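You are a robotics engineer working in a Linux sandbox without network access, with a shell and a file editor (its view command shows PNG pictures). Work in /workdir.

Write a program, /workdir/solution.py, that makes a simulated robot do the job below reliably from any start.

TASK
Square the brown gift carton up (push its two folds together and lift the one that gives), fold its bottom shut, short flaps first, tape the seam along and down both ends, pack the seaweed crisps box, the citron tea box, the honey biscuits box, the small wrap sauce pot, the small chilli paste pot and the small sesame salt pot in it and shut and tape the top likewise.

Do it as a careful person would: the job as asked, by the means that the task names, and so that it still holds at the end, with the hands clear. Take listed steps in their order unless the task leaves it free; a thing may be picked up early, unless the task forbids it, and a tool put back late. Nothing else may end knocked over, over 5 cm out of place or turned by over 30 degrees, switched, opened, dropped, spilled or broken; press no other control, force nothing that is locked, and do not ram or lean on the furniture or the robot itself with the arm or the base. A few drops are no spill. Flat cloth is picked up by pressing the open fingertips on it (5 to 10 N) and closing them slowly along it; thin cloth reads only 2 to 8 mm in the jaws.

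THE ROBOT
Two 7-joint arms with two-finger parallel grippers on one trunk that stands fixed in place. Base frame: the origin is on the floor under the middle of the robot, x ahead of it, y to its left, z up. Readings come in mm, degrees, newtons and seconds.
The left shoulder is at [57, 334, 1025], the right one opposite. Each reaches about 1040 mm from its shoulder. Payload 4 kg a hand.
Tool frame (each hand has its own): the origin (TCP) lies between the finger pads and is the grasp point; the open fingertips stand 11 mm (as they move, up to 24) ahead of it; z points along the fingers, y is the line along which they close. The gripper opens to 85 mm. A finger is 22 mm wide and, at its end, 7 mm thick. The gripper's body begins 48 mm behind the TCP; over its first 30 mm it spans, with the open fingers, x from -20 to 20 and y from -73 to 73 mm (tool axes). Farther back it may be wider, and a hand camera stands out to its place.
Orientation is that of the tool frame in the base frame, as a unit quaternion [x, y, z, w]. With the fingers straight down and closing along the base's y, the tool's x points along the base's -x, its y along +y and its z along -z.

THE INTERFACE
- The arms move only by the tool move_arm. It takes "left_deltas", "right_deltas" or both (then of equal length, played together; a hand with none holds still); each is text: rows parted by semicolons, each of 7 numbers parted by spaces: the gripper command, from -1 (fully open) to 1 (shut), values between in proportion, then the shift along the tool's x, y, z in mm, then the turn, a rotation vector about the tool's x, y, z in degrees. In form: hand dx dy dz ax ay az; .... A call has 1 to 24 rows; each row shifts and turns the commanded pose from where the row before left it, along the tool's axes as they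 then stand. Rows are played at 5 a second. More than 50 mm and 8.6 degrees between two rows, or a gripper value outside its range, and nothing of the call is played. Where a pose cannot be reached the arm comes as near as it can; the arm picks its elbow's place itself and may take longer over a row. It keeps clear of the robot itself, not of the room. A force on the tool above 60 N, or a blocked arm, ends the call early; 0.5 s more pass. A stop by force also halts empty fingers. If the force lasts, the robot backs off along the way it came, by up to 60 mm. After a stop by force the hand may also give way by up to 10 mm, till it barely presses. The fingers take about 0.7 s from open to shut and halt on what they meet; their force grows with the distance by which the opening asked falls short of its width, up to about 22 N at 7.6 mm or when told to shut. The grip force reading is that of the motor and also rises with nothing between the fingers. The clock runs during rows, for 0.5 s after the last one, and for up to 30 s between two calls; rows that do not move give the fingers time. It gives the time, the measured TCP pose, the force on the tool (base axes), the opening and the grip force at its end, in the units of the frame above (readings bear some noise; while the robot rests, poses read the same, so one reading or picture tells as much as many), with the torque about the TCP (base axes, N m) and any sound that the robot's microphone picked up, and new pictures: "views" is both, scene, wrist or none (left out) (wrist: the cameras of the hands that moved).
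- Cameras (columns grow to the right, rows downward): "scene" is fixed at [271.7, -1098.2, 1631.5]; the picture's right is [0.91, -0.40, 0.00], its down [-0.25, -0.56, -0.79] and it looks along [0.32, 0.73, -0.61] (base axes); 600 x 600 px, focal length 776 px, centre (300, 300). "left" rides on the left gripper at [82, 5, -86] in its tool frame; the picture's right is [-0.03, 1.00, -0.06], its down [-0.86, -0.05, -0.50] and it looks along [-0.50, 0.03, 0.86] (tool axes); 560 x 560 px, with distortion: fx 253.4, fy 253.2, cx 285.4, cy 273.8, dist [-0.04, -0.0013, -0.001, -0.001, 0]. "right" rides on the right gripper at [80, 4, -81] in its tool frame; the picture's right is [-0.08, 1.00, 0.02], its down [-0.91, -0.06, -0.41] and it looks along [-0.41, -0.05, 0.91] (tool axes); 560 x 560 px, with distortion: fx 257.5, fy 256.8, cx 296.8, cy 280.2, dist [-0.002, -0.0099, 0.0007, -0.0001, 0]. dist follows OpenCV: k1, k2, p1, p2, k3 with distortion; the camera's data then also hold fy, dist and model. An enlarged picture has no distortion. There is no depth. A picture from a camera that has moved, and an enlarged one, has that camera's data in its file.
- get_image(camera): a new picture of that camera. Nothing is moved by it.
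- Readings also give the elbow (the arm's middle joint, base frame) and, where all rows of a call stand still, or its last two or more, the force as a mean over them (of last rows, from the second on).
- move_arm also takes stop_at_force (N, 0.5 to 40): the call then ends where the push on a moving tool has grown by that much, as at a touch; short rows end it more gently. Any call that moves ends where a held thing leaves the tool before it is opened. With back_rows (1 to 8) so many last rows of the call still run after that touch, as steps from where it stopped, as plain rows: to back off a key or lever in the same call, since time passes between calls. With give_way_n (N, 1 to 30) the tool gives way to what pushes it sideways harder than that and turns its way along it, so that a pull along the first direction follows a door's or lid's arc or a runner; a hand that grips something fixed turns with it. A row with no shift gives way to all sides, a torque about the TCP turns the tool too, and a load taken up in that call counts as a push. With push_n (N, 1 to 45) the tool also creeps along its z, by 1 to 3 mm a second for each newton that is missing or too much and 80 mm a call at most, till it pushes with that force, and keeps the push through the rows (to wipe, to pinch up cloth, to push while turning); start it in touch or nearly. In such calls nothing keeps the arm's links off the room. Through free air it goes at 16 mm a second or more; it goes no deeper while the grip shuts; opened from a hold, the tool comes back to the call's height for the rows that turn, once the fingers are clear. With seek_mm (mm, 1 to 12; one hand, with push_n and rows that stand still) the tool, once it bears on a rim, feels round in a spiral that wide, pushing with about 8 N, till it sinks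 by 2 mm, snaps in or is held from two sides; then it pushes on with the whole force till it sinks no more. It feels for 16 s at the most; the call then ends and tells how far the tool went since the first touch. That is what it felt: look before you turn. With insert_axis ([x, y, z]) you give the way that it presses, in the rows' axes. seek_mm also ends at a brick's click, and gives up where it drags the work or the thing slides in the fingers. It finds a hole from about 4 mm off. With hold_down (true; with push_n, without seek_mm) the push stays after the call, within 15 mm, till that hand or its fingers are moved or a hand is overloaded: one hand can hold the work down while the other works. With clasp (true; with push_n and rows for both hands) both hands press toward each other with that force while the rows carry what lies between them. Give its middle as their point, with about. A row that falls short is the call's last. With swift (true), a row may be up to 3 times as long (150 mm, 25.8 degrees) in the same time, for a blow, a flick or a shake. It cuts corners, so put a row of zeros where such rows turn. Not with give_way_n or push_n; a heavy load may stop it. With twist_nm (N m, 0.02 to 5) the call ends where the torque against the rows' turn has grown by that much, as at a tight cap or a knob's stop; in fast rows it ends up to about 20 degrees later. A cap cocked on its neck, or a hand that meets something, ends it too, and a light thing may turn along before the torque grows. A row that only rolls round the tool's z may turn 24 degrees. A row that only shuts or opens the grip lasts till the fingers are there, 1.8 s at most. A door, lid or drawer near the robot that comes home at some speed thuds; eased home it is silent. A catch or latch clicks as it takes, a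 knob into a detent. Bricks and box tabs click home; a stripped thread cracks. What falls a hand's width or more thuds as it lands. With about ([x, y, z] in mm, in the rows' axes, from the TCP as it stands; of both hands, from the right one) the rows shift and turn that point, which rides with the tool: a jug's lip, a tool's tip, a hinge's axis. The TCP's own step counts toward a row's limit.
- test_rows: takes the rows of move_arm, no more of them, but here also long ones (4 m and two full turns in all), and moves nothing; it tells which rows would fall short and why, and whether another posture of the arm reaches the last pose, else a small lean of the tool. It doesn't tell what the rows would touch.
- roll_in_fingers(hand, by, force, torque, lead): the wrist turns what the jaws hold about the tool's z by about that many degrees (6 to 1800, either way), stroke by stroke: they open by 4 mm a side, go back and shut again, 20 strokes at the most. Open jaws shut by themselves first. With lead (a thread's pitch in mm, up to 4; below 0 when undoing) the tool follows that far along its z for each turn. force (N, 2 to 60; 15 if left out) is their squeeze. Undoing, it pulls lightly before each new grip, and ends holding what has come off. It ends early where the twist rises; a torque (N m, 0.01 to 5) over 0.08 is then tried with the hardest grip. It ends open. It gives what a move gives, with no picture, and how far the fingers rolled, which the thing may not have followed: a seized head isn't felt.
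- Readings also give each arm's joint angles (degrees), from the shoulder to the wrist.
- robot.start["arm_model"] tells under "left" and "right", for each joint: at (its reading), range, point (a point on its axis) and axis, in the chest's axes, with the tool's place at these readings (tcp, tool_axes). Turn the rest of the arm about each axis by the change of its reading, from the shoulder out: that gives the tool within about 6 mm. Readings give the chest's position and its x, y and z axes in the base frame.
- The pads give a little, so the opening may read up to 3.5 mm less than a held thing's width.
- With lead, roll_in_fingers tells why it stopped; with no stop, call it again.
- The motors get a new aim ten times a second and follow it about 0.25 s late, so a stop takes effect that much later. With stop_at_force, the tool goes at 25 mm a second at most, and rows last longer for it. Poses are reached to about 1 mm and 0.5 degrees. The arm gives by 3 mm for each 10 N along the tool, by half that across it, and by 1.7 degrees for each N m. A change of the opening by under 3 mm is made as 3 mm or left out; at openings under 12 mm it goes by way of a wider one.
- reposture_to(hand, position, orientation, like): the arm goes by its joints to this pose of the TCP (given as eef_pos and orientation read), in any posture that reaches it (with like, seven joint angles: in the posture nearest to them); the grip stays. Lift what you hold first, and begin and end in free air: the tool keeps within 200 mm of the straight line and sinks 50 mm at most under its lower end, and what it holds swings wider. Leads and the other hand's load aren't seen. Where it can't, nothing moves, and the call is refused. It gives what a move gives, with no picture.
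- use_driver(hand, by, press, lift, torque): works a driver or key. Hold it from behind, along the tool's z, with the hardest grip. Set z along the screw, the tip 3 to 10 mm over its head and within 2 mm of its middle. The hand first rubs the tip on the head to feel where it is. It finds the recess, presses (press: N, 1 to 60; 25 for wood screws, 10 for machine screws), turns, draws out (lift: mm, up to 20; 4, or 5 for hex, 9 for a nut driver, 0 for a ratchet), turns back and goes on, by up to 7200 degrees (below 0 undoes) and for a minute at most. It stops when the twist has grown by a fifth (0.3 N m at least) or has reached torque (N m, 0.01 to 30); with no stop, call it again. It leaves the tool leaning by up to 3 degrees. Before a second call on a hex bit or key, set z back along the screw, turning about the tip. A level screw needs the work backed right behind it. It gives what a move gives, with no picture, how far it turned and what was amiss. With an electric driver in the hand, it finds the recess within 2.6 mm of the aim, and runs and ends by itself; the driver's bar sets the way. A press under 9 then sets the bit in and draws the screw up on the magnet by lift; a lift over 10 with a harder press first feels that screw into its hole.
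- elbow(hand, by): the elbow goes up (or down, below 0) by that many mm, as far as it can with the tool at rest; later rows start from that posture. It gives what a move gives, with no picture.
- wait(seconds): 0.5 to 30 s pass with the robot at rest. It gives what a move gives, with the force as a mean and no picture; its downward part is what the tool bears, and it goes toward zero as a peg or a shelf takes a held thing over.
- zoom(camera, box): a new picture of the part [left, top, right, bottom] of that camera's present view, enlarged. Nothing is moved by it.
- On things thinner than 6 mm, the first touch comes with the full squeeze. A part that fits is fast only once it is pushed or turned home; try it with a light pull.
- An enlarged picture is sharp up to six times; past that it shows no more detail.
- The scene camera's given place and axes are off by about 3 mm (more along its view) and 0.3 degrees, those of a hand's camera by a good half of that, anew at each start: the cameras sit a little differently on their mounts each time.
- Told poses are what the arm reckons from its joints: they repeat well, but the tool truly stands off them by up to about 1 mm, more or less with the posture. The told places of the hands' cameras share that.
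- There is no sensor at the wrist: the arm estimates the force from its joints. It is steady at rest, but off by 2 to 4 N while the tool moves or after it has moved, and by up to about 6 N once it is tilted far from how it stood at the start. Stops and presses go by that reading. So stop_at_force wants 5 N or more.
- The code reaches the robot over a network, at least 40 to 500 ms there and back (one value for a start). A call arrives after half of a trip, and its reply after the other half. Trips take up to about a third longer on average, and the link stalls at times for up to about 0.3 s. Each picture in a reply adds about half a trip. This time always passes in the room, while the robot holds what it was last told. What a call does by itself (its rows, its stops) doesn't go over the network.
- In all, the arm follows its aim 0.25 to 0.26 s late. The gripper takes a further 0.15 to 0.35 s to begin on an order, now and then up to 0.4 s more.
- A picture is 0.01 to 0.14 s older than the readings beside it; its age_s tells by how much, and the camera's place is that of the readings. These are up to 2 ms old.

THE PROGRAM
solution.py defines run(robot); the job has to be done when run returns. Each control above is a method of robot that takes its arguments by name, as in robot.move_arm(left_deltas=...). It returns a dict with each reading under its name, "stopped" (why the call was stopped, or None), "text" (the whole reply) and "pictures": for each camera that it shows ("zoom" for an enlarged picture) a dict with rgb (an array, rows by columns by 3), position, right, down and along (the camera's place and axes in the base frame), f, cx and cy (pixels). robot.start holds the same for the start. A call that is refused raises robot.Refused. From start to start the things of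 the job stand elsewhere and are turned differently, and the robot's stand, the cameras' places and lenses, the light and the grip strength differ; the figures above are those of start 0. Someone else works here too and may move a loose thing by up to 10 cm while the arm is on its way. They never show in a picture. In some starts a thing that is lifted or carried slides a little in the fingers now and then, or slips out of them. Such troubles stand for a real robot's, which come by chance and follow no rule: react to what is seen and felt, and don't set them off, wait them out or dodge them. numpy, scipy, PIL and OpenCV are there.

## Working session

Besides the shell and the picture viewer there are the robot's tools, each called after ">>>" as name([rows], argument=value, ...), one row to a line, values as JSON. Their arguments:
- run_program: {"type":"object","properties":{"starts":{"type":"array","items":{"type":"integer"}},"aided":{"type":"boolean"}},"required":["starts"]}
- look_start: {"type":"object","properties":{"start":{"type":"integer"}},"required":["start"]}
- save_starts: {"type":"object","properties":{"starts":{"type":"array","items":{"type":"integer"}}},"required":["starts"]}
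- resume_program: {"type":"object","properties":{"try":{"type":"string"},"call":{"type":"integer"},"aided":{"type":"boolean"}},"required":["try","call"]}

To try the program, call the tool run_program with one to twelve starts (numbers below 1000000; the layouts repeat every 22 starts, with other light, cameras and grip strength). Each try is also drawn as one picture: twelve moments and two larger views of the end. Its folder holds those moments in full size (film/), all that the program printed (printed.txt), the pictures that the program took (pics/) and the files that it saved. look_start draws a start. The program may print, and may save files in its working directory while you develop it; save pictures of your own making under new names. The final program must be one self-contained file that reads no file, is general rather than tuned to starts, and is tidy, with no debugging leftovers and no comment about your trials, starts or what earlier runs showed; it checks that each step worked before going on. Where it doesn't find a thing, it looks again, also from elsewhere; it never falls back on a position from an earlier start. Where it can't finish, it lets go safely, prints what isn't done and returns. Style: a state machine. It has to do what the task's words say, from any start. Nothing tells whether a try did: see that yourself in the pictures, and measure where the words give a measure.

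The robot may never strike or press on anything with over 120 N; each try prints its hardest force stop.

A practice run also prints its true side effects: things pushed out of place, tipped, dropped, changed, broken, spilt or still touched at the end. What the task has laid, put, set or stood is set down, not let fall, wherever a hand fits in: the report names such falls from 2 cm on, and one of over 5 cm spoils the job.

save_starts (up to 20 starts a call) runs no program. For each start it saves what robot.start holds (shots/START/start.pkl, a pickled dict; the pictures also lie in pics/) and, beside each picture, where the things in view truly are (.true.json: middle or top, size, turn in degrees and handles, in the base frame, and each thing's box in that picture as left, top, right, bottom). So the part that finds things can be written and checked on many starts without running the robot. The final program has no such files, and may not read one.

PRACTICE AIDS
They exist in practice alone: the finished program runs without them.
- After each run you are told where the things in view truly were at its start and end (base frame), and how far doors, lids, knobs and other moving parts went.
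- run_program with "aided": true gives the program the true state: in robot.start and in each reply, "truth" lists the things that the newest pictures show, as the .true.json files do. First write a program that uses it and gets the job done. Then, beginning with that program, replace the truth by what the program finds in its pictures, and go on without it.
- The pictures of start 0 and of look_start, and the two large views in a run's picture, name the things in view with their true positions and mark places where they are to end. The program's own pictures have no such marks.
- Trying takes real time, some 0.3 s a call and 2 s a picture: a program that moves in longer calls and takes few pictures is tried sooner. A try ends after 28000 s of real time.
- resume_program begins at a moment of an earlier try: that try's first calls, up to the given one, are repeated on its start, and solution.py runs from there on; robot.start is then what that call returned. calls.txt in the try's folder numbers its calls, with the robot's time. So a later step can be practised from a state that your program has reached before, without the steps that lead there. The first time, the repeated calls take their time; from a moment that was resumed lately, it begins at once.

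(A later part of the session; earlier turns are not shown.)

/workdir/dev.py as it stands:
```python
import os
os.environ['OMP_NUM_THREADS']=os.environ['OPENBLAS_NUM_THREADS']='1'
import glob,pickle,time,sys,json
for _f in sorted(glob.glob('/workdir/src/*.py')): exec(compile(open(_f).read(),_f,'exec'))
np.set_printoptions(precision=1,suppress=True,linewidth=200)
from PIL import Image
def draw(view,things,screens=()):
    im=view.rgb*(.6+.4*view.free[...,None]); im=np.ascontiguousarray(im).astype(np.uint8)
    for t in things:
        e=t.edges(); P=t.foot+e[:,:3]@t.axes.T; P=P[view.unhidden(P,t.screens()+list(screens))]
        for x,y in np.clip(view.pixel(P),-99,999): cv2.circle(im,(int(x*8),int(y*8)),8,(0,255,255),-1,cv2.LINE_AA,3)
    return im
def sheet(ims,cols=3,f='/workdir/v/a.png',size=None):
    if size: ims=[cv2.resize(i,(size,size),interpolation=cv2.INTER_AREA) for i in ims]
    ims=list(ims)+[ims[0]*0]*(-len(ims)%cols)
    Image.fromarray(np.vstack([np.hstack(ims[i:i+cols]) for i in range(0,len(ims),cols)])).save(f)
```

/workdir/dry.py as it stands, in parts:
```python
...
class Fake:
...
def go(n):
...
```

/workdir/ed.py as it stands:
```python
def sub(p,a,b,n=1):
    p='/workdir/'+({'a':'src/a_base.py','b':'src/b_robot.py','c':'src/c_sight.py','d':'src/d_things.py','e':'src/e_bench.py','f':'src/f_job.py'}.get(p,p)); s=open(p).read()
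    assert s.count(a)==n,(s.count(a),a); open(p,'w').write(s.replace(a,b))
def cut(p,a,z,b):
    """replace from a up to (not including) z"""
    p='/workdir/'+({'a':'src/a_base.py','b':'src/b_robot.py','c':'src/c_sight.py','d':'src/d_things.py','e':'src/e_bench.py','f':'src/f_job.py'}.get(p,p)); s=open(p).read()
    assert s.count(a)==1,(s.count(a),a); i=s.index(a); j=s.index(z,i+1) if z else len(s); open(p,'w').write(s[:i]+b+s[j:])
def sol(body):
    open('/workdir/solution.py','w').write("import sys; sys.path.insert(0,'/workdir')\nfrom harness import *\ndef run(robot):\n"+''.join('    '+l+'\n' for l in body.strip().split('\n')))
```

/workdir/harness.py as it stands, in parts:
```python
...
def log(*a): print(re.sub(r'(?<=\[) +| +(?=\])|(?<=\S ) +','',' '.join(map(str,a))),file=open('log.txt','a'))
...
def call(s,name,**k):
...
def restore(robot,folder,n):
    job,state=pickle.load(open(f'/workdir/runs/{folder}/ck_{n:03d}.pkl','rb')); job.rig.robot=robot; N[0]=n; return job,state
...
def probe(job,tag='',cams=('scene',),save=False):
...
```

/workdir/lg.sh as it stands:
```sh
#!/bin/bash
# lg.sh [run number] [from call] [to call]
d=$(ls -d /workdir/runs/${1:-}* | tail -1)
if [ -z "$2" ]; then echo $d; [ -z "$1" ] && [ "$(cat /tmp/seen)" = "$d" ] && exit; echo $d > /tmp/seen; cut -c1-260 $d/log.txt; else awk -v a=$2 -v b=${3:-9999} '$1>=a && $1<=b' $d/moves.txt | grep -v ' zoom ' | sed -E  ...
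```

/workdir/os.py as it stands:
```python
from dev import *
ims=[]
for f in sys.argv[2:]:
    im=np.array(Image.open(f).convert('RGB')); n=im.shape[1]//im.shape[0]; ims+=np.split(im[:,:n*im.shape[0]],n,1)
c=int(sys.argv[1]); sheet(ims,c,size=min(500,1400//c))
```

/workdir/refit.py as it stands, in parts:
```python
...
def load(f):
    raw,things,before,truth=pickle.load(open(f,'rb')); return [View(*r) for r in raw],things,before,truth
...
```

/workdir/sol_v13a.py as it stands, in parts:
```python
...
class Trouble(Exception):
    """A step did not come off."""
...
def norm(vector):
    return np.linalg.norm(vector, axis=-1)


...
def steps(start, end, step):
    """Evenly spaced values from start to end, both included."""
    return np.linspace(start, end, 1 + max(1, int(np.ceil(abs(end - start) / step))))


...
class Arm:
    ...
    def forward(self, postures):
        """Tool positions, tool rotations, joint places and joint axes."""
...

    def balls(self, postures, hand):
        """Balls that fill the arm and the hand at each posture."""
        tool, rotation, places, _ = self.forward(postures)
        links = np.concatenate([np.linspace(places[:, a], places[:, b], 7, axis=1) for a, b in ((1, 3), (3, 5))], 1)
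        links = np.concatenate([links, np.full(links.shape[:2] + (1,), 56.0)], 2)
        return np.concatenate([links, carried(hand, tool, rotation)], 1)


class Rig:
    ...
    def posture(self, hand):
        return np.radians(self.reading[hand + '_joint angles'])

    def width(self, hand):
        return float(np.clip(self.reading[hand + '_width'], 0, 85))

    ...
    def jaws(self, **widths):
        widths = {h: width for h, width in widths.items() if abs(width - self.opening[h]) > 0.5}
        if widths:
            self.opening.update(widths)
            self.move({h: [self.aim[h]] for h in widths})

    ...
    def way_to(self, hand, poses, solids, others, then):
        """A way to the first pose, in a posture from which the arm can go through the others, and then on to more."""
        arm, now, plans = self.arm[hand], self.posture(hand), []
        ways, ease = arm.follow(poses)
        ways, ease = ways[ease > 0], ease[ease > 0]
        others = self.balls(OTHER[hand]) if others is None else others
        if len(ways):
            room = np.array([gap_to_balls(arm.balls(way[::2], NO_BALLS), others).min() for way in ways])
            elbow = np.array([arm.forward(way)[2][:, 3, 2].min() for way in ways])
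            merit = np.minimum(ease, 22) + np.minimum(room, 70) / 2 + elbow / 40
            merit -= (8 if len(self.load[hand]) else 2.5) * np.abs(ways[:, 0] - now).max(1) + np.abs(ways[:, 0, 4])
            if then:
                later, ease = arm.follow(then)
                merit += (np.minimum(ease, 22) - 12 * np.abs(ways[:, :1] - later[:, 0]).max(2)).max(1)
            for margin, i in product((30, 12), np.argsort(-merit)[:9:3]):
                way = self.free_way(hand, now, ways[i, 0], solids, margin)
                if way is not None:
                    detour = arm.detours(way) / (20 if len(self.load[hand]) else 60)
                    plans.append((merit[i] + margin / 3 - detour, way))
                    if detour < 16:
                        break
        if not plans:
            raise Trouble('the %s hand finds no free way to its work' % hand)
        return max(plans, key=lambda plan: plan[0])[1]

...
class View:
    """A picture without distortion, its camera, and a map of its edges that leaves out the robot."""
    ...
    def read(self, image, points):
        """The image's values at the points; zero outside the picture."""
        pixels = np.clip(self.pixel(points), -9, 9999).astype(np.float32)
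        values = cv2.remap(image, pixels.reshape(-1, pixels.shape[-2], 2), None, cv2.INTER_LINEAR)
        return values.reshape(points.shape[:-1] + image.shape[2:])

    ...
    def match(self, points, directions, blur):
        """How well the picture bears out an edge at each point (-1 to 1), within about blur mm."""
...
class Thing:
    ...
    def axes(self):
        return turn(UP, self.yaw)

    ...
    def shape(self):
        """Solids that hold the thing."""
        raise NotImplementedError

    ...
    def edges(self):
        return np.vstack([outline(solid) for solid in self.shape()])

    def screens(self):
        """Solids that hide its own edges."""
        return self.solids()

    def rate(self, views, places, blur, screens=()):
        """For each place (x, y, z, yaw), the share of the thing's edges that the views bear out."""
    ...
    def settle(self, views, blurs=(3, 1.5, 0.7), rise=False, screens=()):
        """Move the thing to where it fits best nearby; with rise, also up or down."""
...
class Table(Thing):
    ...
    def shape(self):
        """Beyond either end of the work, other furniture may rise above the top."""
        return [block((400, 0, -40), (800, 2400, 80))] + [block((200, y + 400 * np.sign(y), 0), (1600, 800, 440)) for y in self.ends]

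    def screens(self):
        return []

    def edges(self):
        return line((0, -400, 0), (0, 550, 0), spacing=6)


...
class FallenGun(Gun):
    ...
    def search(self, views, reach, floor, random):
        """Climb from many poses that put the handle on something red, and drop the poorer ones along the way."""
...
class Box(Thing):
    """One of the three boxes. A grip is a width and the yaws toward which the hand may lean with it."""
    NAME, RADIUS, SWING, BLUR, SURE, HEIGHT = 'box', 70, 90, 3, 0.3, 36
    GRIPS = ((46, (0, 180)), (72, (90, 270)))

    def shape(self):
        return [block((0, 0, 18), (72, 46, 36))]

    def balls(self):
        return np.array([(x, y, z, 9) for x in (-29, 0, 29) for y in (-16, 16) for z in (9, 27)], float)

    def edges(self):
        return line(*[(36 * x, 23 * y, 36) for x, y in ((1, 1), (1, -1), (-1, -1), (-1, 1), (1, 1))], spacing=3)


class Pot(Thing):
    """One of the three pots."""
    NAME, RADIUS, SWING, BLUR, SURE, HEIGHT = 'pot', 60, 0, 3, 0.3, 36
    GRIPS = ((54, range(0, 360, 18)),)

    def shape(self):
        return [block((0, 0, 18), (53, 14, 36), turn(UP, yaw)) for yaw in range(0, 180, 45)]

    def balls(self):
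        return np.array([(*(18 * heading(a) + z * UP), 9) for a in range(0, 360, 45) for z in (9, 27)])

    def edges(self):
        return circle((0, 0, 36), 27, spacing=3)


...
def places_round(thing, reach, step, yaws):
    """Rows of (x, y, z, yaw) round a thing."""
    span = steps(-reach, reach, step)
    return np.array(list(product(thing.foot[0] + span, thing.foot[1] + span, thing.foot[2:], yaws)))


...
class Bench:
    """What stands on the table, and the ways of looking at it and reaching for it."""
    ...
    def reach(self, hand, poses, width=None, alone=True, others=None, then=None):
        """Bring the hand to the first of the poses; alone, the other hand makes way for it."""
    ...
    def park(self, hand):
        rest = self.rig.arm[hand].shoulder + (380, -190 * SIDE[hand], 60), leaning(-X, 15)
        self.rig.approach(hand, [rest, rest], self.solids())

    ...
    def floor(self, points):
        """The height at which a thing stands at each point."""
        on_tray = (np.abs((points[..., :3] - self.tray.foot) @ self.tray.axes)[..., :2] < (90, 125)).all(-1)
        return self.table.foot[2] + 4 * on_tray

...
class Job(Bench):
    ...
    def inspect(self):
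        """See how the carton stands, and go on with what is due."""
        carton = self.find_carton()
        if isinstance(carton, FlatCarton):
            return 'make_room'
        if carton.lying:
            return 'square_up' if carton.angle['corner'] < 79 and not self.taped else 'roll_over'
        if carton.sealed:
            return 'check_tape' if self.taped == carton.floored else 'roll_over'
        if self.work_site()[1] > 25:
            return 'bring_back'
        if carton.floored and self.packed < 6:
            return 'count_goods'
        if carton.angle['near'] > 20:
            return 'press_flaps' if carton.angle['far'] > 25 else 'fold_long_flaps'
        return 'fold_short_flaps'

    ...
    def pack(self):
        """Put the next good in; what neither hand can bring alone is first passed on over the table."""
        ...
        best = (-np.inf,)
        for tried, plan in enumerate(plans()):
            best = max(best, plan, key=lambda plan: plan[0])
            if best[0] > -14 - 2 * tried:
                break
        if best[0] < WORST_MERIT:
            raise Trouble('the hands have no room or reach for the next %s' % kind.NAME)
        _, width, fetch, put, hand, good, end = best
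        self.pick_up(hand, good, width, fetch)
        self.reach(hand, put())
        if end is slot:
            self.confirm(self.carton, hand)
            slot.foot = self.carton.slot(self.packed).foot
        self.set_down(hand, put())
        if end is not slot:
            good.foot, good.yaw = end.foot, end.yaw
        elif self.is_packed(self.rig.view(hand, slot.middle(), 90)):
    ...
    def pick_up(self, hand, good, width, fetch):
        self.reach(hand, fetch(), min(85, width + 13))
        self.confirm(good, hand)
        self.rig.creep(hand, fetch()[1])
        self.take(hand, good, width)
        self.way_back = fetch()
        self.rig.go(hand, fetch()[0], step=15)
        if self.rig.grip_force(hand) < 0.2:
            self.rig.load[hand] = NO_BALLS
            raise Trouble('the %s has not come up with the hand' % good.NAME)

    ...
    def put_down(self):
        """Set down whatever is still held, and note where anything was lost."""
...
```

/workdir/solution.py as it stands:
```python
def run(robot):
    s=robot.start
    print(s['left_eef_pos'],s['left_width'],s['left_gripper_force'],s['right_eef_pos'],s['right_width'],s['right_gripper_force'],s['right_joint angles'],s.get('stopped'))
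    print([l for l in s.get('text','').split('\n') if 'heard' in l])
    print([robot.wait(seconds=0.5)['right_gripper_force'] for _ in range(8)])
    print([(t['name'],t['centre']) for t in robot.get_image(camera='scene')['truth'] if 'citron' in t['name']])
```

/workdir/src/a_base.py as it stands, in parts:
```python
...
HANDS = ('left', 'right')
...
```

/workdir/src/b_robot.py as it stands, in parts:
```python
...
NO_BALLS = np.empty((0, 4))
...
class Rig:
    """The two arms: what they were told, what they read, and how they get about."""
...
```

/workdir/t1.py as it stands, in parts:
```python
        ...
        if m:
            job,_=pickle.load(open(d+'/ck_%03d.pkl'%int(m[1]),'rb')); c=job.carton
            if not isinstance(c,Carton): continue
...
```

```bash
cd /workdir && cat > ct.py <<'E'
# tilt of the tool while goods are carried, from moves.txt
from dev import *
rows=[]
for d in sorted(sum([glob.glob('runs/%s_start*'%n) for n in sys.argv[1:]],[])):
    job,_=pickle.load(open(sorted(glob.glob(d+'/ck_*.pkl'))[1],'rb'))
    marks=[(int(l.split()[0]),l.split()[1]) for l in open(d+'/log.txt') if re.match(r'\d+ !?[A-Z_]+ t=',l)]
    M={}
    for l in open(d+'/moves.txt'):
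        m=re.match(r'(\d+) (\w+) (\S+) ([lr]) p\[(.*?)\].* w([\d.]+)/([-\d.]+) q\[(.*?)\]',l)
        if m: M[int(m[1])]=(m[2],m[3],{'l':'left','r':'right'}[m[4]],float(m[6]),float(m[7]),np.radians(np.array(m[8].split(),float)))
    for (a,s),(b,_) in zip(marks,marks[1:]):
        if s!='PACK': continue
        seq=[M[i] for i in range(a+1,b+1) if i in M]
        up=[i for i,x in enumerate(seq) if x[1].startswith('pick_up') and x[0]=='move']
        dn=[i for i,x in enumerate(seq) if x[1].startswith('set_down')]
        if not up or not dn: continue
        h=seq[up[-1]][2]; c=[x for x in seq[up[-1]:dn[0]] if x[2]==h]
        Q=np.vstack([np.linspace(x[5],y[5],12) for x,y in zip(c,c[1:])])
        p,R=job.rig.arm[h].forward(Q)[:2]
        rows.append((d[5:],a,h[0],c[0][3],np.mean([x[4] for x in c]),np.degrees(np.arccos(-R[:,2,2])).max(),p[:,2].max()-job.table.foot[2],norm(np.diff(p,axis=0)).sum(),np.degrees(np.abs(Q[-1]-Q[0]).max())))
box=[r for r in rows if not 48.5<r[3]<60]; pot=[r for r in rows if 48.5<r[3]<60]
for n,g in(('box',box),('pot',pot)):
    A=np.array([r[4:] for r in g]); print(n,len(g),'tilt>45:',(A[:,1]>45).sum(),'>70:',(A[:,1]>70).sum())
    for k,c in zip(('force','tilt','height','path','joint'),A.T): print('  ',k,np.percentile(c,[0,10,50,90,100]))
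for r in sorted(box,key=lambda r:-r[5])[:14]: print(*r[:3],np.array(r[3:]))
E
./py ct.py 073 075 084
```

```text
box 106 tilt>45: 15 >70: 2
   force [0.4 0.8 1.1 1.8 9.5]
   tilt [ 9.5 10.1 18.6 53.9 82.3]
   height [106.3 119.  258.5 306.7 484.2]
   path [171.9 252.3 379.9 598.2 963. ]
   joint [ 22.   33.5  68.5 150.  185. ]
pot 99 tilt>45: 11 >70: 2
   force [ 9.8 12.6 17.8 25.6 30. ]
   tilt [ 9.6 10.3 14.9 48.8 72.2]
   height [108.5 125.4 257.3 290.7 395.2]
   path [ 86.2 257.9 381.4 615.8 795.5]
   joint [ 18.   23.8  77.  150.6 173. ]
084_start131 483 r [ 74.4   8.6  82.3 484.2 963.  185. ]
075_start88 313 r [ 72.    1.3  74.8 242.  673.6 163. ]
073_start104 382 r [ 72.    1.   66.9 274.3 717.8 169. ]
073_start95 395 r [ 71.6   0.9  62.  317.9 771.1 154. ]
084_start124 414 r [ 72.    1.8  60.8 246.9 708.5 181. ]
075_start85 352 r [ 71.5   0.9  60.3 276.4 729.2 153. ]
084_start131 457 l [ 45.6   2.   59.9 200.8 558.6 130. ]
073_start104 348 r [ 71.7   1.5  58.2 287.7 559.  134. ]
084_start127 304 l [ 72.    1.4  55.1 164.9 395.4 125. ]
073_start86 414 r [ 71.5   1.1  54.3 272.2 772.2 165. ]
084_start129 289 r [ 72.    1.1  54.3 302.3 608.1 154. ]
073_start91 558 r [ 71.6   0.9  53.6 245.8 531.1 119. ]
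073_start86 390 r [ 71.9   1.6  50.8 226.3 489.7 139. ]
075_start94 334 r [ 72.1   1.3  48.7 309.7 410.6  72. ]
```

```bash
cd /workdir && cat pk.py; ls *.py | tr '\n' ' '; cat fake.py 2>/dev/null | head -60; ./lg.sh 084_start131 480 520 | cut -c1-170; sed -n '/^49[0-9] \|^50[0-9] /p' runs/084_start131/moves.txt | cut -c1-190
```

```text
from dev import *
import glob
G={'box':[],'pot':[]}; S={'box':[],'pot':[]}
for d in sorted(glob.glob('runs/0*')):
    if int(d[5:8])<int(sys.argv[1]): continue
    for f in sorted(glob.glob(d+'/v_*packed.pkl')):
        raws,things,before,T=pickle.load(open(f,'rb')); s=things[0]
        C=sorted([t for k,t in T.items() if k.endswith(s.NAME) and 'goal' not in k],key=lambda c:norm(s.middle()-c['centre']))
        if not C or norm(s.middle()-C[0]['centre'])>40: print('absent',f[5:],'%.2f'%s.score); continue
        t=C[0]; S[s.NAME].append(s.score)
        g=norm((np.array(t['centre'])-C[1]['centre'])[:2]) if C[1:] else 999
        if g<80: G[s.NAME].append(g)
        if t.get('tilt',0)>3 or s.score<.45: print(f[5:],s.NAME,'s=%.2f'%s.score,'tilt',t.get('tilt'),'dist %.0f'%g)
for k in G: print(k,len(G[k]),np.percentile(G[k],[0,5,25,50,75,100]),np.percentile(S[k],[0,2,10,50]).round(2).tolist())
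build.py cf.py conf.py cp.py cs.py ct.py db.py dev.py dry.py drystubs.py e1.py ed.py ends.py fg.py fmap.py fs.py gf.py gt.py harness.py lib.py mont.py nips.py os.py pk.py plan.py refit.py sealed.py sh1.py sol_v12a.py sol_v13a.py solution.py t1.py t2.py tab.py tc.py tl.py top.py toproll.py tp.py tw.py why.py 480 move set_down:681 l p[569.1 -114. 792.5] lag[0.1 -0.3 -0.5] F[3. 0.4 0.7] w45.6/2.0 
481 move set_down:683 l p[568.6 -113.6 777.5] lag[-0.4 0.1 0.5] F[0.2 -0.8 2.8] w45.6/1.9 
482 move set_down:684 l p[568.5 -113.5 777.2] lag[-0.5 0.2 0.2] F[0.6 -1. 1.] w53.6/0.1 
483 move set_down:685 l p[568.5 -113.3 859.8] lag[-0.5 0.4 0.8] F[1.7 0.5 -1.9] w53.6/0.1 
484 repo pick_up:667 l p[555.8 -48.6 910.1] lag F[0.4 0.7 0.4] w53.6/0.0 
485 repo pick_up:667 l p[700.5 482.8 1074.] lag F[1. -0.7 -1.] w53.6/0.0 
486 repo pick_up:667 l p[440.6 524.8 1085.] lag F[1.8 1.2 -0.3] w53.6/0.0 
487 move pick_up:667 r p[628.8 -293.6 976.1] lag[-0.2 0.1 0.1] F[-0.3 0.1 -1.] w84.8/0.0 
488 repo pick_up:667 r p[575. -131.3 1010.] lag F[-1.6 -0.1 -1.5] w84.8/0.1 
489 repo pick_up:667 r p[568.6 -113.5 858.7] lag F[-1.7 2.4 -0.8] w84.8/0.1 
491 move pick_up:669 r p[569. -113.8 778.2] lag[-0.4 -0.7 -0.8] F[-1.4 -0.3 -1.1] w84.8/0.0 
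492 move pick_up:670 r p[569. -113.8 778.4] lag[-0.4 -0.7 -0.6] F[-1.4 -0.1 -0.7] w76.0/0.6 
493 move pick_up:670 r p[569.3 -113.7 778.9] lag[-0.1 -0.6 -0.1] F[-1.2 0.1 0.4] w74.4/9.5 
494 wait pick_up:670 
495 wait pick_up:670 
496 wait pick_up:670 
497 move pick_up:672 r p[569.6 -113.5 858.9] lag[0.2 -0.4 -0.1] F[-1. -0.1 -2.4] w74.4/8.4 
498 wait pick_up:673 
499 wait pick_up:673 
500 wait pick_up:673 
501 repo pack:652 r p[575.8 -125.8 1040.5] lag F[-1.5 2.2 -1.4] w74.4/8.4 
502 repo pack:652 r p[764.8 -152.4 1203.8] lag F[-1.6 2.1 -2.4] w74.4/8.5 
503 repo pack:652 r p[814.8 -101. 1225.5] lag F[-2.8 1.3 -3.4] w74.4/8.6 
504 repo pack:652 r p[821.6 -60.3 1177.5] lag F[-2. 2.5 -1.9] w74.4/9.0 
505 repo pack:652 r p[629.6 -233.7 975.7] lag F[-1.2 1.9 0.] w74.4/8.6 
507 move set_down:680 r p[628.9 -233.3 866.1] lag[-0.3 0.4 -0.9] F[-1.2 1. -0.1] w74.4/8.3 
508 move set_down:681 r p[628.6 -234. 834.8] lag[-0.6 -0.3 -1.2] F[-1.4 -0.4 -1.] w74.4/8.5 
509 move set_down:683 r p[629.4 -233.6 820.3] lag[0.2 0.1 0.3] F[-2.3 0.5 -0.1] w74.4/7.8 
510 move set_down:684 r p[629.4 -233.6 820.2] lag[0.2 0.1 0.2] F[-2.4 0.5 0.] w82.4/0.1 
511 move set_down:685 r p[629.1 -233.8 976.5] lag[-0.1 -0.1 0.5] F[-1.3 -0.4 -0.7] w82.4/0.0 
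513 move pick_up:667 r p[629.1 -233.6 976.3] lag[-0.1 0.1 0.3] F[-1.3 -0.2 -0.8] w85.0/0.1 
514 repo pick_up:667 r p[759.4 45.2 987.4] lag F[-2.2 2. -0.3] w85.0/0.1 
515 repo pick_up:667 r p[720.4 46.2 943.8] lag F[-0.4 0.1 -1.3] w85.0/0.0 
516 repo pick_up:667 r p[628.5 52.4 863.] lag F[-0.2 1.1 -0.6] w85.0/0.2 
518 move pick_up:669 r p[630.7 49.4 783.6] lag[0.2 0.1 0.6] F[0.1 0.9 -1.4] w85.0/0.1 
519 move pick_up:670 r p[630.6 49.4 783.6] lag[0.1 0.1 0.6] F[0.2 0.9 -1.3] w76.4/0.1 
520 move pick_up:670 r p[630.5 49.5 783.6] lag[0. 0.2 0.6] F[0.4 1.1 -1.2] w71.6/0.9 
490 zoom pick_up:668 
491 move pick_up:669 r p[ 569.  -113.8  778.2] lag[-0.4 -0.7 -0.8] F[-1.4 -0.3 -1.1] w84.8/0.0 q[  41   68   50   57  -41   88 -157] 
492 move pick_up:670 r p[ 569.  -113.8  778.4] lag[-0.4 -0.7 -0.6] F[-1.4 -0.1 -0.7] w76.0/0.6 q[  41   68   50   57  -41   89 -157] 
493 move pick_up:670 r p[ 569.3 -113.7  778.9] lag[-0.1 -0.6 -0.1] F[-1.2  0.1  0.4] w74.4/9.5 q[  41   68   50   57  -41   89 -157] 
494 wait pick_up:670 
495 wait pick_up:670 
496 wait pick_up:670 
497 move pick_up:672 r p[ 569.6 -113.5  858.9] lag[ 0.2 -0.4 -0.1] F[-1.  -0.1 -2.4] w74.4/8.4 q[  41   63   51   54  -38   96 -158] 
498 wait pick_up:673 
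499 wait pick_up:673 
500 wait pick_up:673 
501 repo pack:652 r p[ 575.8 -125.8 1040.5] lag F[-1.5  2.2 -1.4] w74.4/8.4 q[  90   40   84  101  -25   38 -161] 
502 repo pack:652 r p[ 764.8 -152.4 1203.8] lag F[-1.6  2.1 -2.4] w74.4/8.5 q[  71   41   74   91   14    2 -130] 
503 repo pack:652 r p[ 814.8 -101.  1225.5] lag F[-2.8  1.3 -3.4] w74.4/8.6 q[  60   41   68   86   43  -17 -120] 
504 repo pack:652 r p[ 821.6  -60.3 1177.5] lag F[-2.   2.5 -1.9] w74.4/9.0 q[  50   42   62   81   66  -36 -105] 
505 repo pack:652 r p[ 629.6 -233.7  975.7] lag F[-1.2  1.9  0. ] w74.4/8.6 q[ 24  45  51  67 130 -89 -67] 
506 zoom pack:654 
507 move set_down:680 r p[ 628.9 -233.3  866.1] lag[-0.3  0.4 -0.9] F[-1.2  1.  -0.1] w74.4/8.3 q[ 24  52  48  76 125 -77 -59] 
508 move set_down:681 r p[ 628.6 -234.   834.8] lag[-0.6 -0.3 -1.2] F[-1.4 -0.4 -1. ] w74.4/8.5 q[ 23  54  46  78 123 -74 -56] 
509 move set_down:683 r p[ 629.4 -233.6  820.3] lag[0.2 0.1 0.3] F[-2.3  0.5 -0.1] w74.4/7.8 q[ 23  55  46  79 123 -73 -55] 
```

```bash
cd /workdir && cat dry.py | head -70; cat drystubs.py | head -50
```

```text
# kinematic dry run of the whole job on the 22 layouts
from dev import *
import dev,traceback
D=pickle.load(open('db.pkl','rb'))
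class Fake:
    class Refused(Exception): pass
    def __init__(s,n):
        s.start=pickle.load(open(f'shots/{n}/start.pkl','rb')); c=np.array(s.start['chest position'])
        s.arm={h:Arm(s.start['arm_model'][h],c) for h in HANDS}; s.q={h:np.radians(s.start[h+'_joint angles'])[None] for h in HANDS}
        s.p={h:(np.array(s.start[h+'_eef_pos']),Rotation.from_quat(s.start[h+'_orientation']).as_matrix()) for h in HANDS}; s.w=dict(left=85,right=85); s.n=Counter(); s.floor=dict(left=0,right=0); s.gap=999; s.ease=99
    def rep(s,text=''):
        r=dict(stopped=None,text=text)
        for h in HANDS: r.update({h+'_eef_pos':s.p[h][0],h+'_orientation':Rotation.from_matrix(s.p[h][1]).as_quat(),h+'_joint angles':np.degrees(s.q[h][0]),h+'_width':max(s.w[h],s.floor[h]),h+'_wrist_force':[0,0,0],h+'_gripper_force':1})
        return r
    def move_arm(s,**k):
        s.n['move']+=1; R={h:np.array([r.split() for r in k[h+'_deltas'].split(';')],float) for h in HANDS if h+'_deltas' in k}
        for i in range(len(list(R.values())[0])):
            for h in R:
                r=R[h][i]; p,A=s.p[h]; s.p[h]=(p+A@r[1:4],A@Rotation.from_rotvec(np.radians(r[4:])).as_matrix()); s.w[h]=(1-r[0])*42.5
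                if s.w[h]>s.floor[h]+5: s.floor[h]=0
                s.q[h],e=s.arm[h].solve(s.q[h],s.p[h],8); e=s.arm[h].ease(s.q[h],e)[0]
                if e<s.ease: s.ease=e; s.at=(h[0],np.degrees(s.q[h][0]).astype(int).tolist(),[x.lineno for x in traceback.extract_stack() if 'f_job' in x.filename][0])
            B=[s.arm[h].balls(s.q[h],np.vstack([hand_balls(max(s.w[h],s.floor[h])),s.job.rig.load[h]]))[0] for h in HANDS]; d=norm(B[0][:,None,:3]-B[1][:,:3])-B[0][:,3:]-B[1][:,3]
            if d.min()<s.gap: s.gap=d.min(); s.pair=[int(x)-14 for x in np.unravel_index(d.argmin(),d.shape)]+[[x.lineno for x in traceback.extract_stack() if 'f_job' in x.filename][0]]
        return s.rep()
    def reposture_to(s,hand,position,like,orientation):
        s.n['repo']+=1; s.p[hand]=(np.array(position),Rotation.from_quat(orientation).as_matrix()); s.q[hand]=np.radians(like)[None]; return s.rep()
    def elbow(s,hand,by):
        arm=s.arm[hand]; z=lambda q:arm.forward(q)[2][:,3,2]; goal=z(s.q[hand])[0]+by; rng=np.random.default_rng(0); notes.append('elbow')
        for _ in range(12):
            q,e=arm.solve(s.q[hand]+rng.normal(size=(12,7))*.04,s.p[hand],5); ok=((q>arm.low)&(q<arm.high)).all(1)
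            if ok.any(): q=q[ok]; s.q[hand]=q[[np.abs(z(q)-goal).argmin()]]
        return s.rep()
    def wait(s,seconds): return s.rep()
Carton.tape_contrast=lambda *a:[1]
Rig.bear=lambda s,h,p,d,*a,**k:a and s.shift(h,p*7*(abs(p[2])<.5))
def touch(s,hand,offset,force=7):
    d=norm(offset); s.shift(hand,unit(offset)*{35:14.5,25:6,22:9}.get(round(d),d/2)); return s.pose(hand)
Rig.touch=touch; Rig.view=lambda s,*a,**k:None
DROOP=float(os.environ.get('DROOP',0)); Gun.seen_grip=staticmethod(lambda v,p,g:(g[0],turn(Y,-DROOP)@g[1]))
class Dry(Job):
    def find_all_goods(s,a): s.gaze('left',s.tray.foot+40*UP,190,0,(20,35,50,5))
    def confirm(s,*a,**k): pass
    def locate(s,g,hands=HANDS): [s.gaze(h,g[0].middle(),200,15*SIDE[h]) for h in hands[::-1]]; return g[0]
    def take(s,h,t,w): s.rig.robot.floor[h]=w; super().take(h,t,w)
    def is_packed(s,v): return True
if len(glob.glob('drystubs.py')): exec(open('drystubs.py').read())
_sw=Rig.swivel; Rig.swivel=lambda s,h:(notes.append('swivel'),_sw(s,h))
_best=Rig.best; notes=[]
def best(s,hand,way,*a,**k):
    c,m=_best(s,hand,way,*a,**k)
    if m<LIM and state not in('pack',) and sys._getframe(1).f_code.co_name not in('merit','<genexpr>'): notes.append('%s.%s%s=%.0f'%(hand[0],way.__name__,str(c).replace(' ','').replace("'%s',"%hand,''),m))
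    return c,m
Rig.best=best; LIM=float(os.environ.get("LIM",-20))
def go(n):
    global state
    f=Fake(n); j=f.job=Dry(f); j.__dict__.update(deepcopy(D[n])); j.table.ends=[(t.foot-j.table.foot)@j.table.axes[:,1]+m for t,m in((j.gun,-170),(j.tray,400))]; state='make_room'; out=[]; t0=time.time()
    for i in range(60):
        notes.clear(); f.gap=999; f.ease=99; t=time.time()
        try:
            nxt=getattr(j,state)()
            if state=='take_gun': out.append('b%.0f/%d'%(np.degrees(np.arcsin(j.grip[1][0,2])),j.cant))
        except Trouble as e: notes.append('TROUBLE %s @%s'%(e,[x.name+str(x.lineno) for x in traceback.extract_tb(e.__traceback__)][1:])); nxt=None
        if f.gap<((3 if "short" in state else 11) if state.startswith("fold") else 12): notes.append('armgap %.0f%s'%(f.gap,f.pair))
        if f.ease<4: notes.append('ease %.0f%s'%(f.ease,f.at))
        if time.time()-t>12: notes.append('%.0fs'%(time.time()-t))
        if notes: out.append((state[:9]+': ' if state!='pack' else '')+' '.join(notes))
        state=nxt
        if not state or state==STOP: break
    print(n,'|'.join(out),flush=True)
_pu=Job.pick_up
def pu(s,hand,good,width,fetch):
    b=sys._getframe(1).f_locals; notes.append('%s%s%d%s%.0f'%(good.NAME[0],hand[0],width,'>' if b['end'] is b['slot'] else '~',b['best'][0])); return _pu(s,hand,good,width,fetch)
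Job.pick_up=pu
```

```bash
cd /workdir && sed -n 71,80p dry.py && cat > dp.py <<'E'
# dry run of the packing from checkpoints; tilt of carried goods
src=open('dry.py').read(); exec(src[:src.index('def go(n)')])
state='pack'; OUT=[]; _tr=Rig.travel
def tr(s,hand,way,pose):
    if len(s.load[hand]):
        p,R=s.arm[hand].forward(way)[:2]
        OUT.append((tag,s.robot.job.held[hand].NAME,np.degrees(np.arccos(-R[:,2,2])).max(),p[:,2].max()-s.robot.job.table.foot[2],norm(np.diff(p,axis=0)).sum(),np.degrees(np.abs(way[-1]-way[0]).max()),np.degrees(way[[0,-1]]).round().astype(int).tolist()))
    return _tr(s,hand,way,pose)
Rig.travel=tr
ds=sorted(sum([glob.glob('runs/%s_start*'%n) for n in ('073','075','084')],[]))[int(sys.argv[1])::2]
for d in ds:
    a=[int(l.split()[0]) for l in open(d+'/log.txt') if re.match(r'\d+ PACK t=',l)]
    if not a: continue
    job,_=pickle.load(open(d+'/ck_%03d.pkl'%a[0],'rb')); job.__class__=Dry; rig=job.rig; tag=d[5:]
    f=Fake.__new__(Fake); f.arm=rig.arm; f.q={h:rig.posture(h)[None] for h in HANDS}; f.p=dict(rig.aim); f.w=dict(rig.opening); f.n=Counter(); f.floor=dict(left=0,right=0); f.gap=999; f.ease=99; f.job=job; rig.robot=f
    try:
        for i in range(14):
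            if job.pack()!='pack': break
    except Trouble as e: print(tag,'TROUBLE',e)
    if f.ease<3: print(tag,'ease',f.ease,f.at)
pickle.dump(OUT,open('/tmp/dp%s.pkl'%sys.argv[1],'wb'))
E
cat > dp.sh <<'E'
./py dp.py 0 & ./py dp.py 1; wait
./py - <<'F'
from dev import *
O=sum([pickle.load(open('/tmp/dp%d.pkl'%i,'rb')) for i in (0,1)],[])
for n in('box','pot'):
    A=np.array([r[2:6] for r in O if r[1]==n]); print(n,len(A),'tilt>45:',(A[:,0]>45).sum(),'>60:',(A[:,0]>60).sum(),*[(k,np.percentile(c,[50,90,100]).round().tolist()) for k,c in zip(('tilt','height','path','joint'),A.T)])
for r in sorted(O,key=lambda r:-r[2])[:8]: print(*r[:2],np.array(r[2:6]),r[6])
F
E
chmod +x dp.sh; time ./dp.sh
```

```text
STOP=None
if __name__=='__main__':
    from multiprocessing import Pool
    if sys.argv[1:] and not sys.argv[-1].isdigit(): STOP=sys.argv.pop()
    Pool(2).map(go,[int(a) for a in sys.argv[1:]] or range(22),1)
box 106 tilt>45: 17 >60: 9 ('tilt', [18.0, 57.0, 92.0]) ('height', [265.0, 318.0, 352.0]) ('path', [393.0, 612.0, 916.0]) ('joint', [80.0, 150.0, 183.0])
pot 100 tilt>45: 13 >60: 7 ('tilt', [14.0, 54.0, 69.0]) ('height', [259.0, 298.0, 418.0]) ('path', [369.0, 641.0, 909.0]) ('joint', [78.0, 154.0, 173.0])
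075_start94 box [ 91.6 289.7 715.7 155.4] [[43, 73, 57, 34, 102, -70, -123], [29, 50, 29, 53, 7, 86, -100]]
073_start103 box [ 70.9 351.5 915.7 173.3] [[40, 63, 8, 39, -2, 86, -145], [-2, 58, -53, 44, -146, -87, -117]]
084_start128 box [ 70.1 303.6 861.7 111.4] [[30, 59, 33, 67, 14, 46, -82], [36, 56, 19, 46, 125, -65, -104]]
084_start121 pot [ 68.8 293.5 650.2 151. ] [[25, 68, 28, 31, -38, 68, -141], [1, 45, -10, 57, -153, -83, -103]]
084_start126 pot [ 68.6 312.  768.5 155. ] [[32, 61, 3, 42, -9, 67, -151], [-5, 47, -24, 55, -153, -88, -125]]
084_start129 box [ 66.8 315.3 667.5 153.7] [[42, 60, 43, 55, 132, -74, -100], [17, 44, 10, 58, 3, 80, -100]]
084_start131 box [ 66.3 351.1 758.7 166.9] [[33, 55, 12, 57, 0, 84, -146], [5, 41, 24, 65, 147, -83, -71]]
084_start131 box [ 65.8 273.5 607.9 140.5] [[27, 59, -3, 46, 10, 66, 142], [17, 63, -57, 60, -131, -67, 2]]
real	3m23.962s
user	4m28.104s
sys	0m2.652s
```

```bash
cd /workdir && ./py - <<'E'
from ed import *
sub('b','''    def balls(self, postures, hand):
        """Balls that fill the arm and the hand at each posture."""''','''    def effort(self, starts, goals):
        """How awkward a carry between postures is: the widest turn of a joint, and how far the tool heels over midway."""
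        ways = np.linspace(starts, goals, 7)
        lean = np.arccos(np.clip(-self.forward(ways.reshape(-1, 7))[1][:, 2, 2], -1, 1)).reshape(ways.shape[:-1])
        return np.abs(goals - starts).max(-1) + 4 * (lean.max(0) - lean[[0, -1]].max(0))

    def balls(self, postures, hand):
        """Balls that fill the arm and the hand at each posture."""''')
sub('b','''            merit -= (8 if len(self.load[hand]) else 2.5) * np.abs(ways[:, 0] - now).max(1) + np.abs(ways[:, 0, 4])
''','''            merit -= 8 * arm.effort(now, ways[:, 0]) if len(self.load[hand]) else 2.5 * np.abs(ways[:, 0] - now).max(1)
''')
sub('b','''np.minimum(room, 70) / 2 + elbow / 40
''','''np.minimum(room, 70) / 2 + elbow / 40 - np.abs(ways[:, 0, 4])
''')
sub('b','12 * np.abs(ways[:, :1] - later[:, 0]).max(2)).max(1)','12 * arm.effort(ways[:, :1], later[:, 0])).max(1)')
sub('f','self.pick_up(hand, good, width, fetch)','self.reach(hand, fetch(), min(85, width + 13), then=put())\n        self.pick_up(hand, good, width, fetch)')
sub('f','''        self.reach(hand, fetch(), min(85, width + 13))
''','')
E
time ./dp.sh
```

```text
box 106 tilt>45: 0 >60: 0 ('tilt', [18.0, 33.0, 41.0]) ('height', [265.0, 314.0, 335.0]) ('path', [367.0, 482.0, 658.0]) ('joint', [68.0, 129.0, 165.0])
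pot 100 tilt>45: 2 >60: 0 ('tilt', [13.0, 25.0, 55.0]) ('height', [256.0, 295.0, 418.0]) ('path', [363.0, 467.0, 909.0]) ('joint', [76.0, 130.0, 165.0])
084_start123 pot [ 54.7 418.  905.3  47. ] [[5, 47, 0, 82, 1, 21, -1], [52, 65, 11, 41, -15, 45, 9]]
073_start101 pot [ 54.2 413.4 909.2  41. ] [[9, 47, 5, 82, 0, 22, -7], [43, 66, -17, 41, 20, 45, -6]]
075_start93 box [ 40.7 248.2 594.5  71.3] [[-48, 49, -44, 108, -6, 8, 63], [23, 61, -20, 37, -18, 61, 62]]
075_start88 box [ 40.  314.7 585.2 139.9] [[21, 72, -30, 37, 1, 44, 45], [38, 60, 53, 49, -4, 88, -94]]
084_start127 box [ 40.  232.5 406.2 133.1] [[4, 76, -48, 32, 10, 62, 67], [78, 70, 58, 56, -18, 55, -66]]
084_start128 box [ 40.  318.3 658.3 119.2] [[35, 63, 47, 67, -4, 46, -70], [15, 63, -48, 44, 13, 56, 49]]
084_start127 box [ 40.  115.  220.2  68.8] [[40, 67, -4, 41, 44, 51, -69], [4, 67, -63, 79, 61, 30, 0]]
073_start103 box [ 40.  243.1 455.9  43.4] [[-9, 54, 1, 72, -47, 64, 116], [33, 61, 20, 37, -55, 69, 72]]
real	3m37.534s
user	4m43.165s
sys	0m3.029s
```

```bash
cd /workdir && cat > ph.py <<'E'
# true and phantom matches of goods
from dev import *
def sides(g,v):
    e=g.edges(); P=g.foot+e[:,:3]@g.axes.T; m=v.match(P[None],(e[:,3:]@g.axes.T)[None],0.7)[0]
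    return m
def job(f):
    raws,things,before,T=pickle.load(open(f,'rb')); v=View(*raws[-1]); B=Bench.__new__(Bench); B.table,B.sign,B.tray=things[:3]; B.carton=[t for t in things if 'carton' in t.NAME][0]; out=[]
    for kind in (Box,Pot):
        sure=kind.SURE; probe=kind(B.tray.foot,0); found=[]
        places = places_round(probe, 130, 5, np.unique(steps(-kind.SWING, kind.SWING, 10))); places[:, 2] = B.floor(places)
        scores = probe.rate([v], places, probe.BLUR)
        for _ in range(8):
            for o in found: scores[norm(places[:, :2] - o.foot[:2]) < (40 if o.score > o.SURE else 12)] = -9
            p = places[scores.argmax()]; found.append(kind(p[:3], p[3])); found[-1].settle([v], screens=B.screens(probe))
        for g in found:
            d=min([norm(g.foot[:2]-t['centre'][:2]) for k,t in T.items() if k.endswith(kind.NAME) and 'goal' not in k]+[999])
            out.append((f,g,d,sides(g,v)))
    return out
if __name__=='__main__':
    from multiprocessing import Pool
    fs=sorted(f for n in('069','073','075','084') for t in('count_goods','survey') for f in glob.glob('runs/%s_*/v_*_%s.pkl'%(n,t)))
    R=sum(Pool(2).map(job,fs),[]); pickle.dump(R,open('/tmp/ph.pkl','wb'))
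    for n in('box','pot'):
        for tag,sel in(('true',lambda d:d<4),('near',lambda d:4<=d<25),('phantom',lambda d:d>=25)):
            s=[r[1].score for r in R if r[1].NAME==n and sel(r[2])]; print(n,tag,len(s),np.percentile(s,[0,1,5,25,50,75,95,99,100]).round(2).tolist())
E
time ./py ph.py
```

```text
box true 243 [0.56, 0.58, 0.6, 0.63, 0.65, 0.68, 0.71, 0.72, 0.73]
box near 4 [0.6, 0.6, 0.6, 0.6, 0.61, 0.63, 0.66, 0.67, 0.67]
box phantom 433 [0.19, 0.21, 0.23, 0.26, 0.28, 0.31, 0.36, 0.39, 0.4]
pot true 219 [0.47, 0.49, 0.52, 0.57, 0.66, 0.73, 0.76, 0.79, 0.79]
pot near 10 [0.47, 0.47, 0.48, 0.5, 0.53, 0.58, 0.7, 0.78, 0.79]
pot phantom 451 [0.17, 0.19, 0.21, 0.23, 0.25, 0.27, 0.31, 0.34, 0.36]
real	1m6.329s
user	1m28.568s
sys	0m7.252s
```

```bash
cd /workdir && ./py - <<'E'
from dev import *
for n in('box','pot'):
  for w in ('confirm','packed True','packed False'):
    S=[]
    for f in sorted(sum([glob.glob('runs/%s_*/log.txt'%k) for k in('064','065','069','073','075','084')],[])):
        for l in open(f):
            if ' %s %s '%(w,n) in l: S.append((float(re.search(r's=([-\d.]+)',l)[1]),f[5:-8],l.strip()[-42:]))
    S.sort()
    if S: print(n,w,len(S),np.percentile([s[0] for s in S],[0,2,5,50,100]).round(2).tolist())
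    if w=='confirm':
        for s in S[:9]: print('   ',*s)
E
```

```text
box confirm 198 [0.24, 0.4, 0.41, 0.6, 0.75]
    0.24 069_start77 745.7] -55.0 s=0.24 err [38.3 24.8 -1.3] 0
    0.36 064_start26 735.8] -57.6 s=0.36 err [-5.7 -1.6 -1.2] 4
    0.38 073_start103  733.5] -50.1 s=0.38 err [-0.4 -3. -1.5] 2
    0.39 073_start91 31.6] -72.5 s=0.39 err [-0.2 -0.6 -1.4] -0
    0.4 075_start93 2 729.6] -51.0 s=0.40 err [1. -0.8 -1.4] 0
    0.41 065_start64 734.5] -54.3 s=0.41 err [-0.3 1.6 -1.5] -0
    0.41 069_start66  734.9] -64.4 s=0.41 err [0.8 1.1 -1.1] -2
    0.41 069_start77 745.7] -80.6 s=0.41 err [-0.3 1.3 -1.3] -1
    0.41 075_start92 735.9] -58.8 s=0.41 err [-4.7 -4.5 -1.1] 0
box packed True 150 [0.38, 0.43, 0.47, 0.6, 0.72]
box packed False 9 [0.18, 0.18, 0.18, 0.22, 0.24]
pot confirm 179 [0.18, 0.45, 0.52, 0.68, 0.79]
    0.18 069_start66 8.9] -47.1 s=0.18 err [-19.4 53.3 -1.1] 22
    0.21 073_start86 30.] -51.1 s=0.21 err [-84.3 -5.7 -2.] -29
    0.41 064_start28 747.7] -30.1 s=0.41 err [-4.3 0.5 -1.3] 33
    0.44 064_start28 747.7] -21.3 s=0.44 err [-4. 2.3 -1.3] -15
    0.46 075_start93 . 729.6] -9.1 s=0.46 err [0.8 -1. -1.4] 89
    0.48 073_start91 . 735.6] 35.5 s=0.48 err [-1.3 1. -1.4] 10
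    0.5 073_start91  735.6] 22.0 s=0.50 err [-1.9 0.6 -1.4] 72
    0.5 084_start128 736.1] -47.8 s=0.50 err [-0.5 3.2 -0.9] 80
    0.52 075_start84  735.8] -16.6 s=0.52 err [0.4 0.7 -1.2] 22
pot packed True 150 [0.39, 0.47, 0.49, 0.61, 0.75]
pot packed False 7 [0.1, 0.1, 0.11, 0.13, 0.17]
```

```bash
cd /workdir && ./py - <<'E'
from ed import *
sub('d',"'box', 70, 90, 3, 0.3, 36","'box', 70, 90, 3, 0.46, 36")
sub('d',"'pot', 60, 0, 3, 0.3, 36","'pot', 60, 0, 3, 0.41, 36")
E
cat >> harness.py <<'E'

def dropping_goods(robot,which,seed=0,shares=None):
    """dev only: let go of goods part way through their carries (numbered from 0)"""
    rnd=np.random.default_rng(seed); tr=Rig.travel; n=[-1]
    def travel(s,hand,way,pose):
        fr=sys._getframe(3)
        if len(s.load[hand]) and fr.f_code.co_name=='pack':
            n[0]+=1
            if n[0] in which:
                way=way[:max(2,int(len(way)*(shares[list(which).index(n[0])] if shares else rnd.uniform(.05,1.05))))]; p,R=s.arm[hand].forward(way[-1])[:2]
                tr(s,hand,way,(p[0],R[0])); r=s.call('get_image',camera=hand)
                name=min((t for t in r['truth'] if t['name'][-3:] in('box','pot') and 'goal' not in t['name']),key=lambda t:norm(p[0]-t['centre']))['name']
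                s.load[hand]=NO_BALLS; s.jaws(**{hand:min(85,s.width(hand)+6)}); s.call('wait',seconds=3)
                T={t['name']:t for c in('scene','left','right') for t in s.call('get_image',camera=c)['truth']}.get(name,{}); C=fr.f_locals['self'].carton
                log('DROPPED',N[0],name,'from',(p[0]-C.foot)@C.axes,'to',T and (np.array(T['centre'])-C.foot)@C.axes,'tilt',T.get('tilt'))
                raise Trouble('dropped')
        return tr(s,hand,way,pose)
    Rig.travel=travel
E
for s in 121 123 126 128; do grep -m1 " PACK t=" runs/084_start$s/log.txt; done
./py - <<'E'
from ed import *
sol('''
job,_=restore(robot,'084_start121',int([l for l in open('/workdir/runs/084_start121/log.txt') if ' PACK t=' in l][0].split()[0]))
dropping_goods(robot,range(99),1)
for i in range(6):
    job.packed=0 if i<3 else 3
    try: job.pack()
    except Trouble as e:
        log(e)
        for g in job.held.values(): job.goods.remove(g)
        job.put_down()
for h in HANDS: job.park(h)
''')
E
```

```text
235 PACK t=662 real=813
248 PACK t=718 real=858
257 PACK t=682 real=849
231 PACK t=636 real=770
```

>>> resume_program(try="084_start121", call=235, aided=true)

```text
start 121: the program ran to its end; ended at 912 s after 126 calls; force stops 0; side effects: gift chilli was dropped, not set down; gift honey was dropped, not set down; gift citron was dropped, not set down; gift wrap was dropped, not set down; picture: runs/089_start121/film.png
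truly, at the start (base frame, mm): brown gift carton middle [685.0, -283.0, 745.0], turned -112.0 degrees; seaweed crisps box middle [799.0, 54.0, 765.0], turned 89.0 degrees; brown gift carton inside top [649.0, -269.0, 827.0], turned -112.0 degrees; citron tea box middle [715.0, 46.0, 765.0], turned -54.0 degrees; honey biscuits box middle [622.0, 28.0, 765.0], turned 100.0 degrees; small wrap sauce pot middle [713.0, -57.0, 765.0], turned -65.0 degrees; small chilli paste pot middle [641.0, -47.0, 765.0], turned 47.0 degrees; small sesame salt pot middle [797.0, -29.0, 765.0], turned -39.0 degrees; goods tray middle [718.0, 3.0, 749.0], turned -85.0 degrees; brown gift carton back bottom flap middle [546.0, -400.0, 755.0], turned to 0.0 degrees (shut 90.0, open 0.0); brown gift carton front bottom flap middle [605.0, -251.0, 745.0], turned to 0.0 degrees (shut 90.0, open 0.0); brown gift carton left bottom flap middle [618.0, -230.0, 752.0], turned to 0.0 degrees (shut 90.0, open 0.0); brown gift carton right bottom flap middle [540.0, -425.0, 748.0], turned to -0.0 degrees (shut 90.0, open 0.0); brown gift carton back wall middle [626.0, -432.0, 755.0], turned to 178.0 degrees (shut 90.0, open 0.0); brown gift carton left wall middle [695.0, -260.0, 752.0], turned to 2.0 degrees (shut 90.0, open 0.0); brown gift carton right wall middle [617.0, -455.0, 748.0], turned to 2.0 degrees (shut 90.0, open 0.0)
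truly, at the end (base frame, mm): brown gift carton middle [743.0, -318.0, 791.0], turned -91.0 degrees; seaweed crisps box middle [731.0, 15.0, 783.0], turned 99.0 degrees; brown gift carton inside top [661.0, -317.0, 751.0], turned -91.0 degrees; citron tea box middle [700.0, -63.0, 771.0], turned -40.0 degrees; honey biscuits box middle [660.0, -250.0, 774.0], turned -4.0 degrees; small wrap sauce pot middle [687.0, -149.0, 770.0], turned -151.0 degrees; small chilli paste pot middle [659.0, -320.0, 765.0], turned 27.0 degrees; small sesame salt pot middle [780.0, -49.0, 765.0], turned -46.0 degrees; brown gift carton right top flap middle [660.0, -427.0, 873.0], turned to -0.0 degrees (shut 90.0, open 0.0); brown gift carton back top flap middle [580.0, -322.0, 877.0], turned to 0.9 degrees (shut 90.0, open 0.0); brown gift carton right wall middle [659.0, -427.0, 791.0], turned to 87.6 degrees (shut 90.0, open 0.0); brown gift carton back wall middle [579.0, -322.0, 791.0], turned to 92.4 degrees (shut 90.0, open 0.0); red tape gun middle [649.0, -646.0, 772.0], turned -29.0 degrees; brown gift carton front top flap middle [743.0, -318.0, 877.0], turned to 0.4 degrees (shut 90.0, open 0.0); brown gift carton right bottom flap middle [659.0, -386.0, 749.0], turned to 89.8 degrees (shut 90.0, open 0.0); brown gift carton back bottom flap middle [620.0, -322.0, 745.0], turned to 90.0 degrees (shut 90.0, open 0.0)
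truly, parts that move: brown gift carton back bottom flap turns from 90 (shut) to 0 (open) degrees: 0 at the start, 0 to 90.3 on the way, 90 at the end; brown gift carton front bottom flap turns from 90 (shut) to 0 (open) degrees: 0 at the start, -0.4 to 90.3 on the way, 90.1 at the end; brown gift carton left bottom flap turns from 90 (shut) to 0 (open) degrees: 0 at the start, 0 to 91.9 on the way, 89.8 at the end; brown gift carton right bottom flap turns from 90 (shut) to 0 (open) degrees: -0 at the start, -0 to 91.7 on the way, 89.8 at the end; brown gift carton back wall turns from 90 (shut) to 0 (open) degrees: 178 at the start, 45 to 178 on the way, 92.4 at the end; brown gift carton left wall turns from 90 (shut) to 0 (open) degrees: 2 at the start, 2 to 90.9 on the way, 87.6 at the end; brown gift carton right wall turns from 90 (shut) to 0 (open) degrees: 2 at the start, 2 to 135 on the way, 87.6 at the end; brown gift carton right top flap turns from 90 (shut) to 0 (open) degrees: -0 at the start, -0 to -0 on the way, -0 at the end
```

```bash
cd /workdir && sed -i 's/start121/start126/g; s/range(99),1/range(99),2/' solution.py
```

```text
(no output)
```

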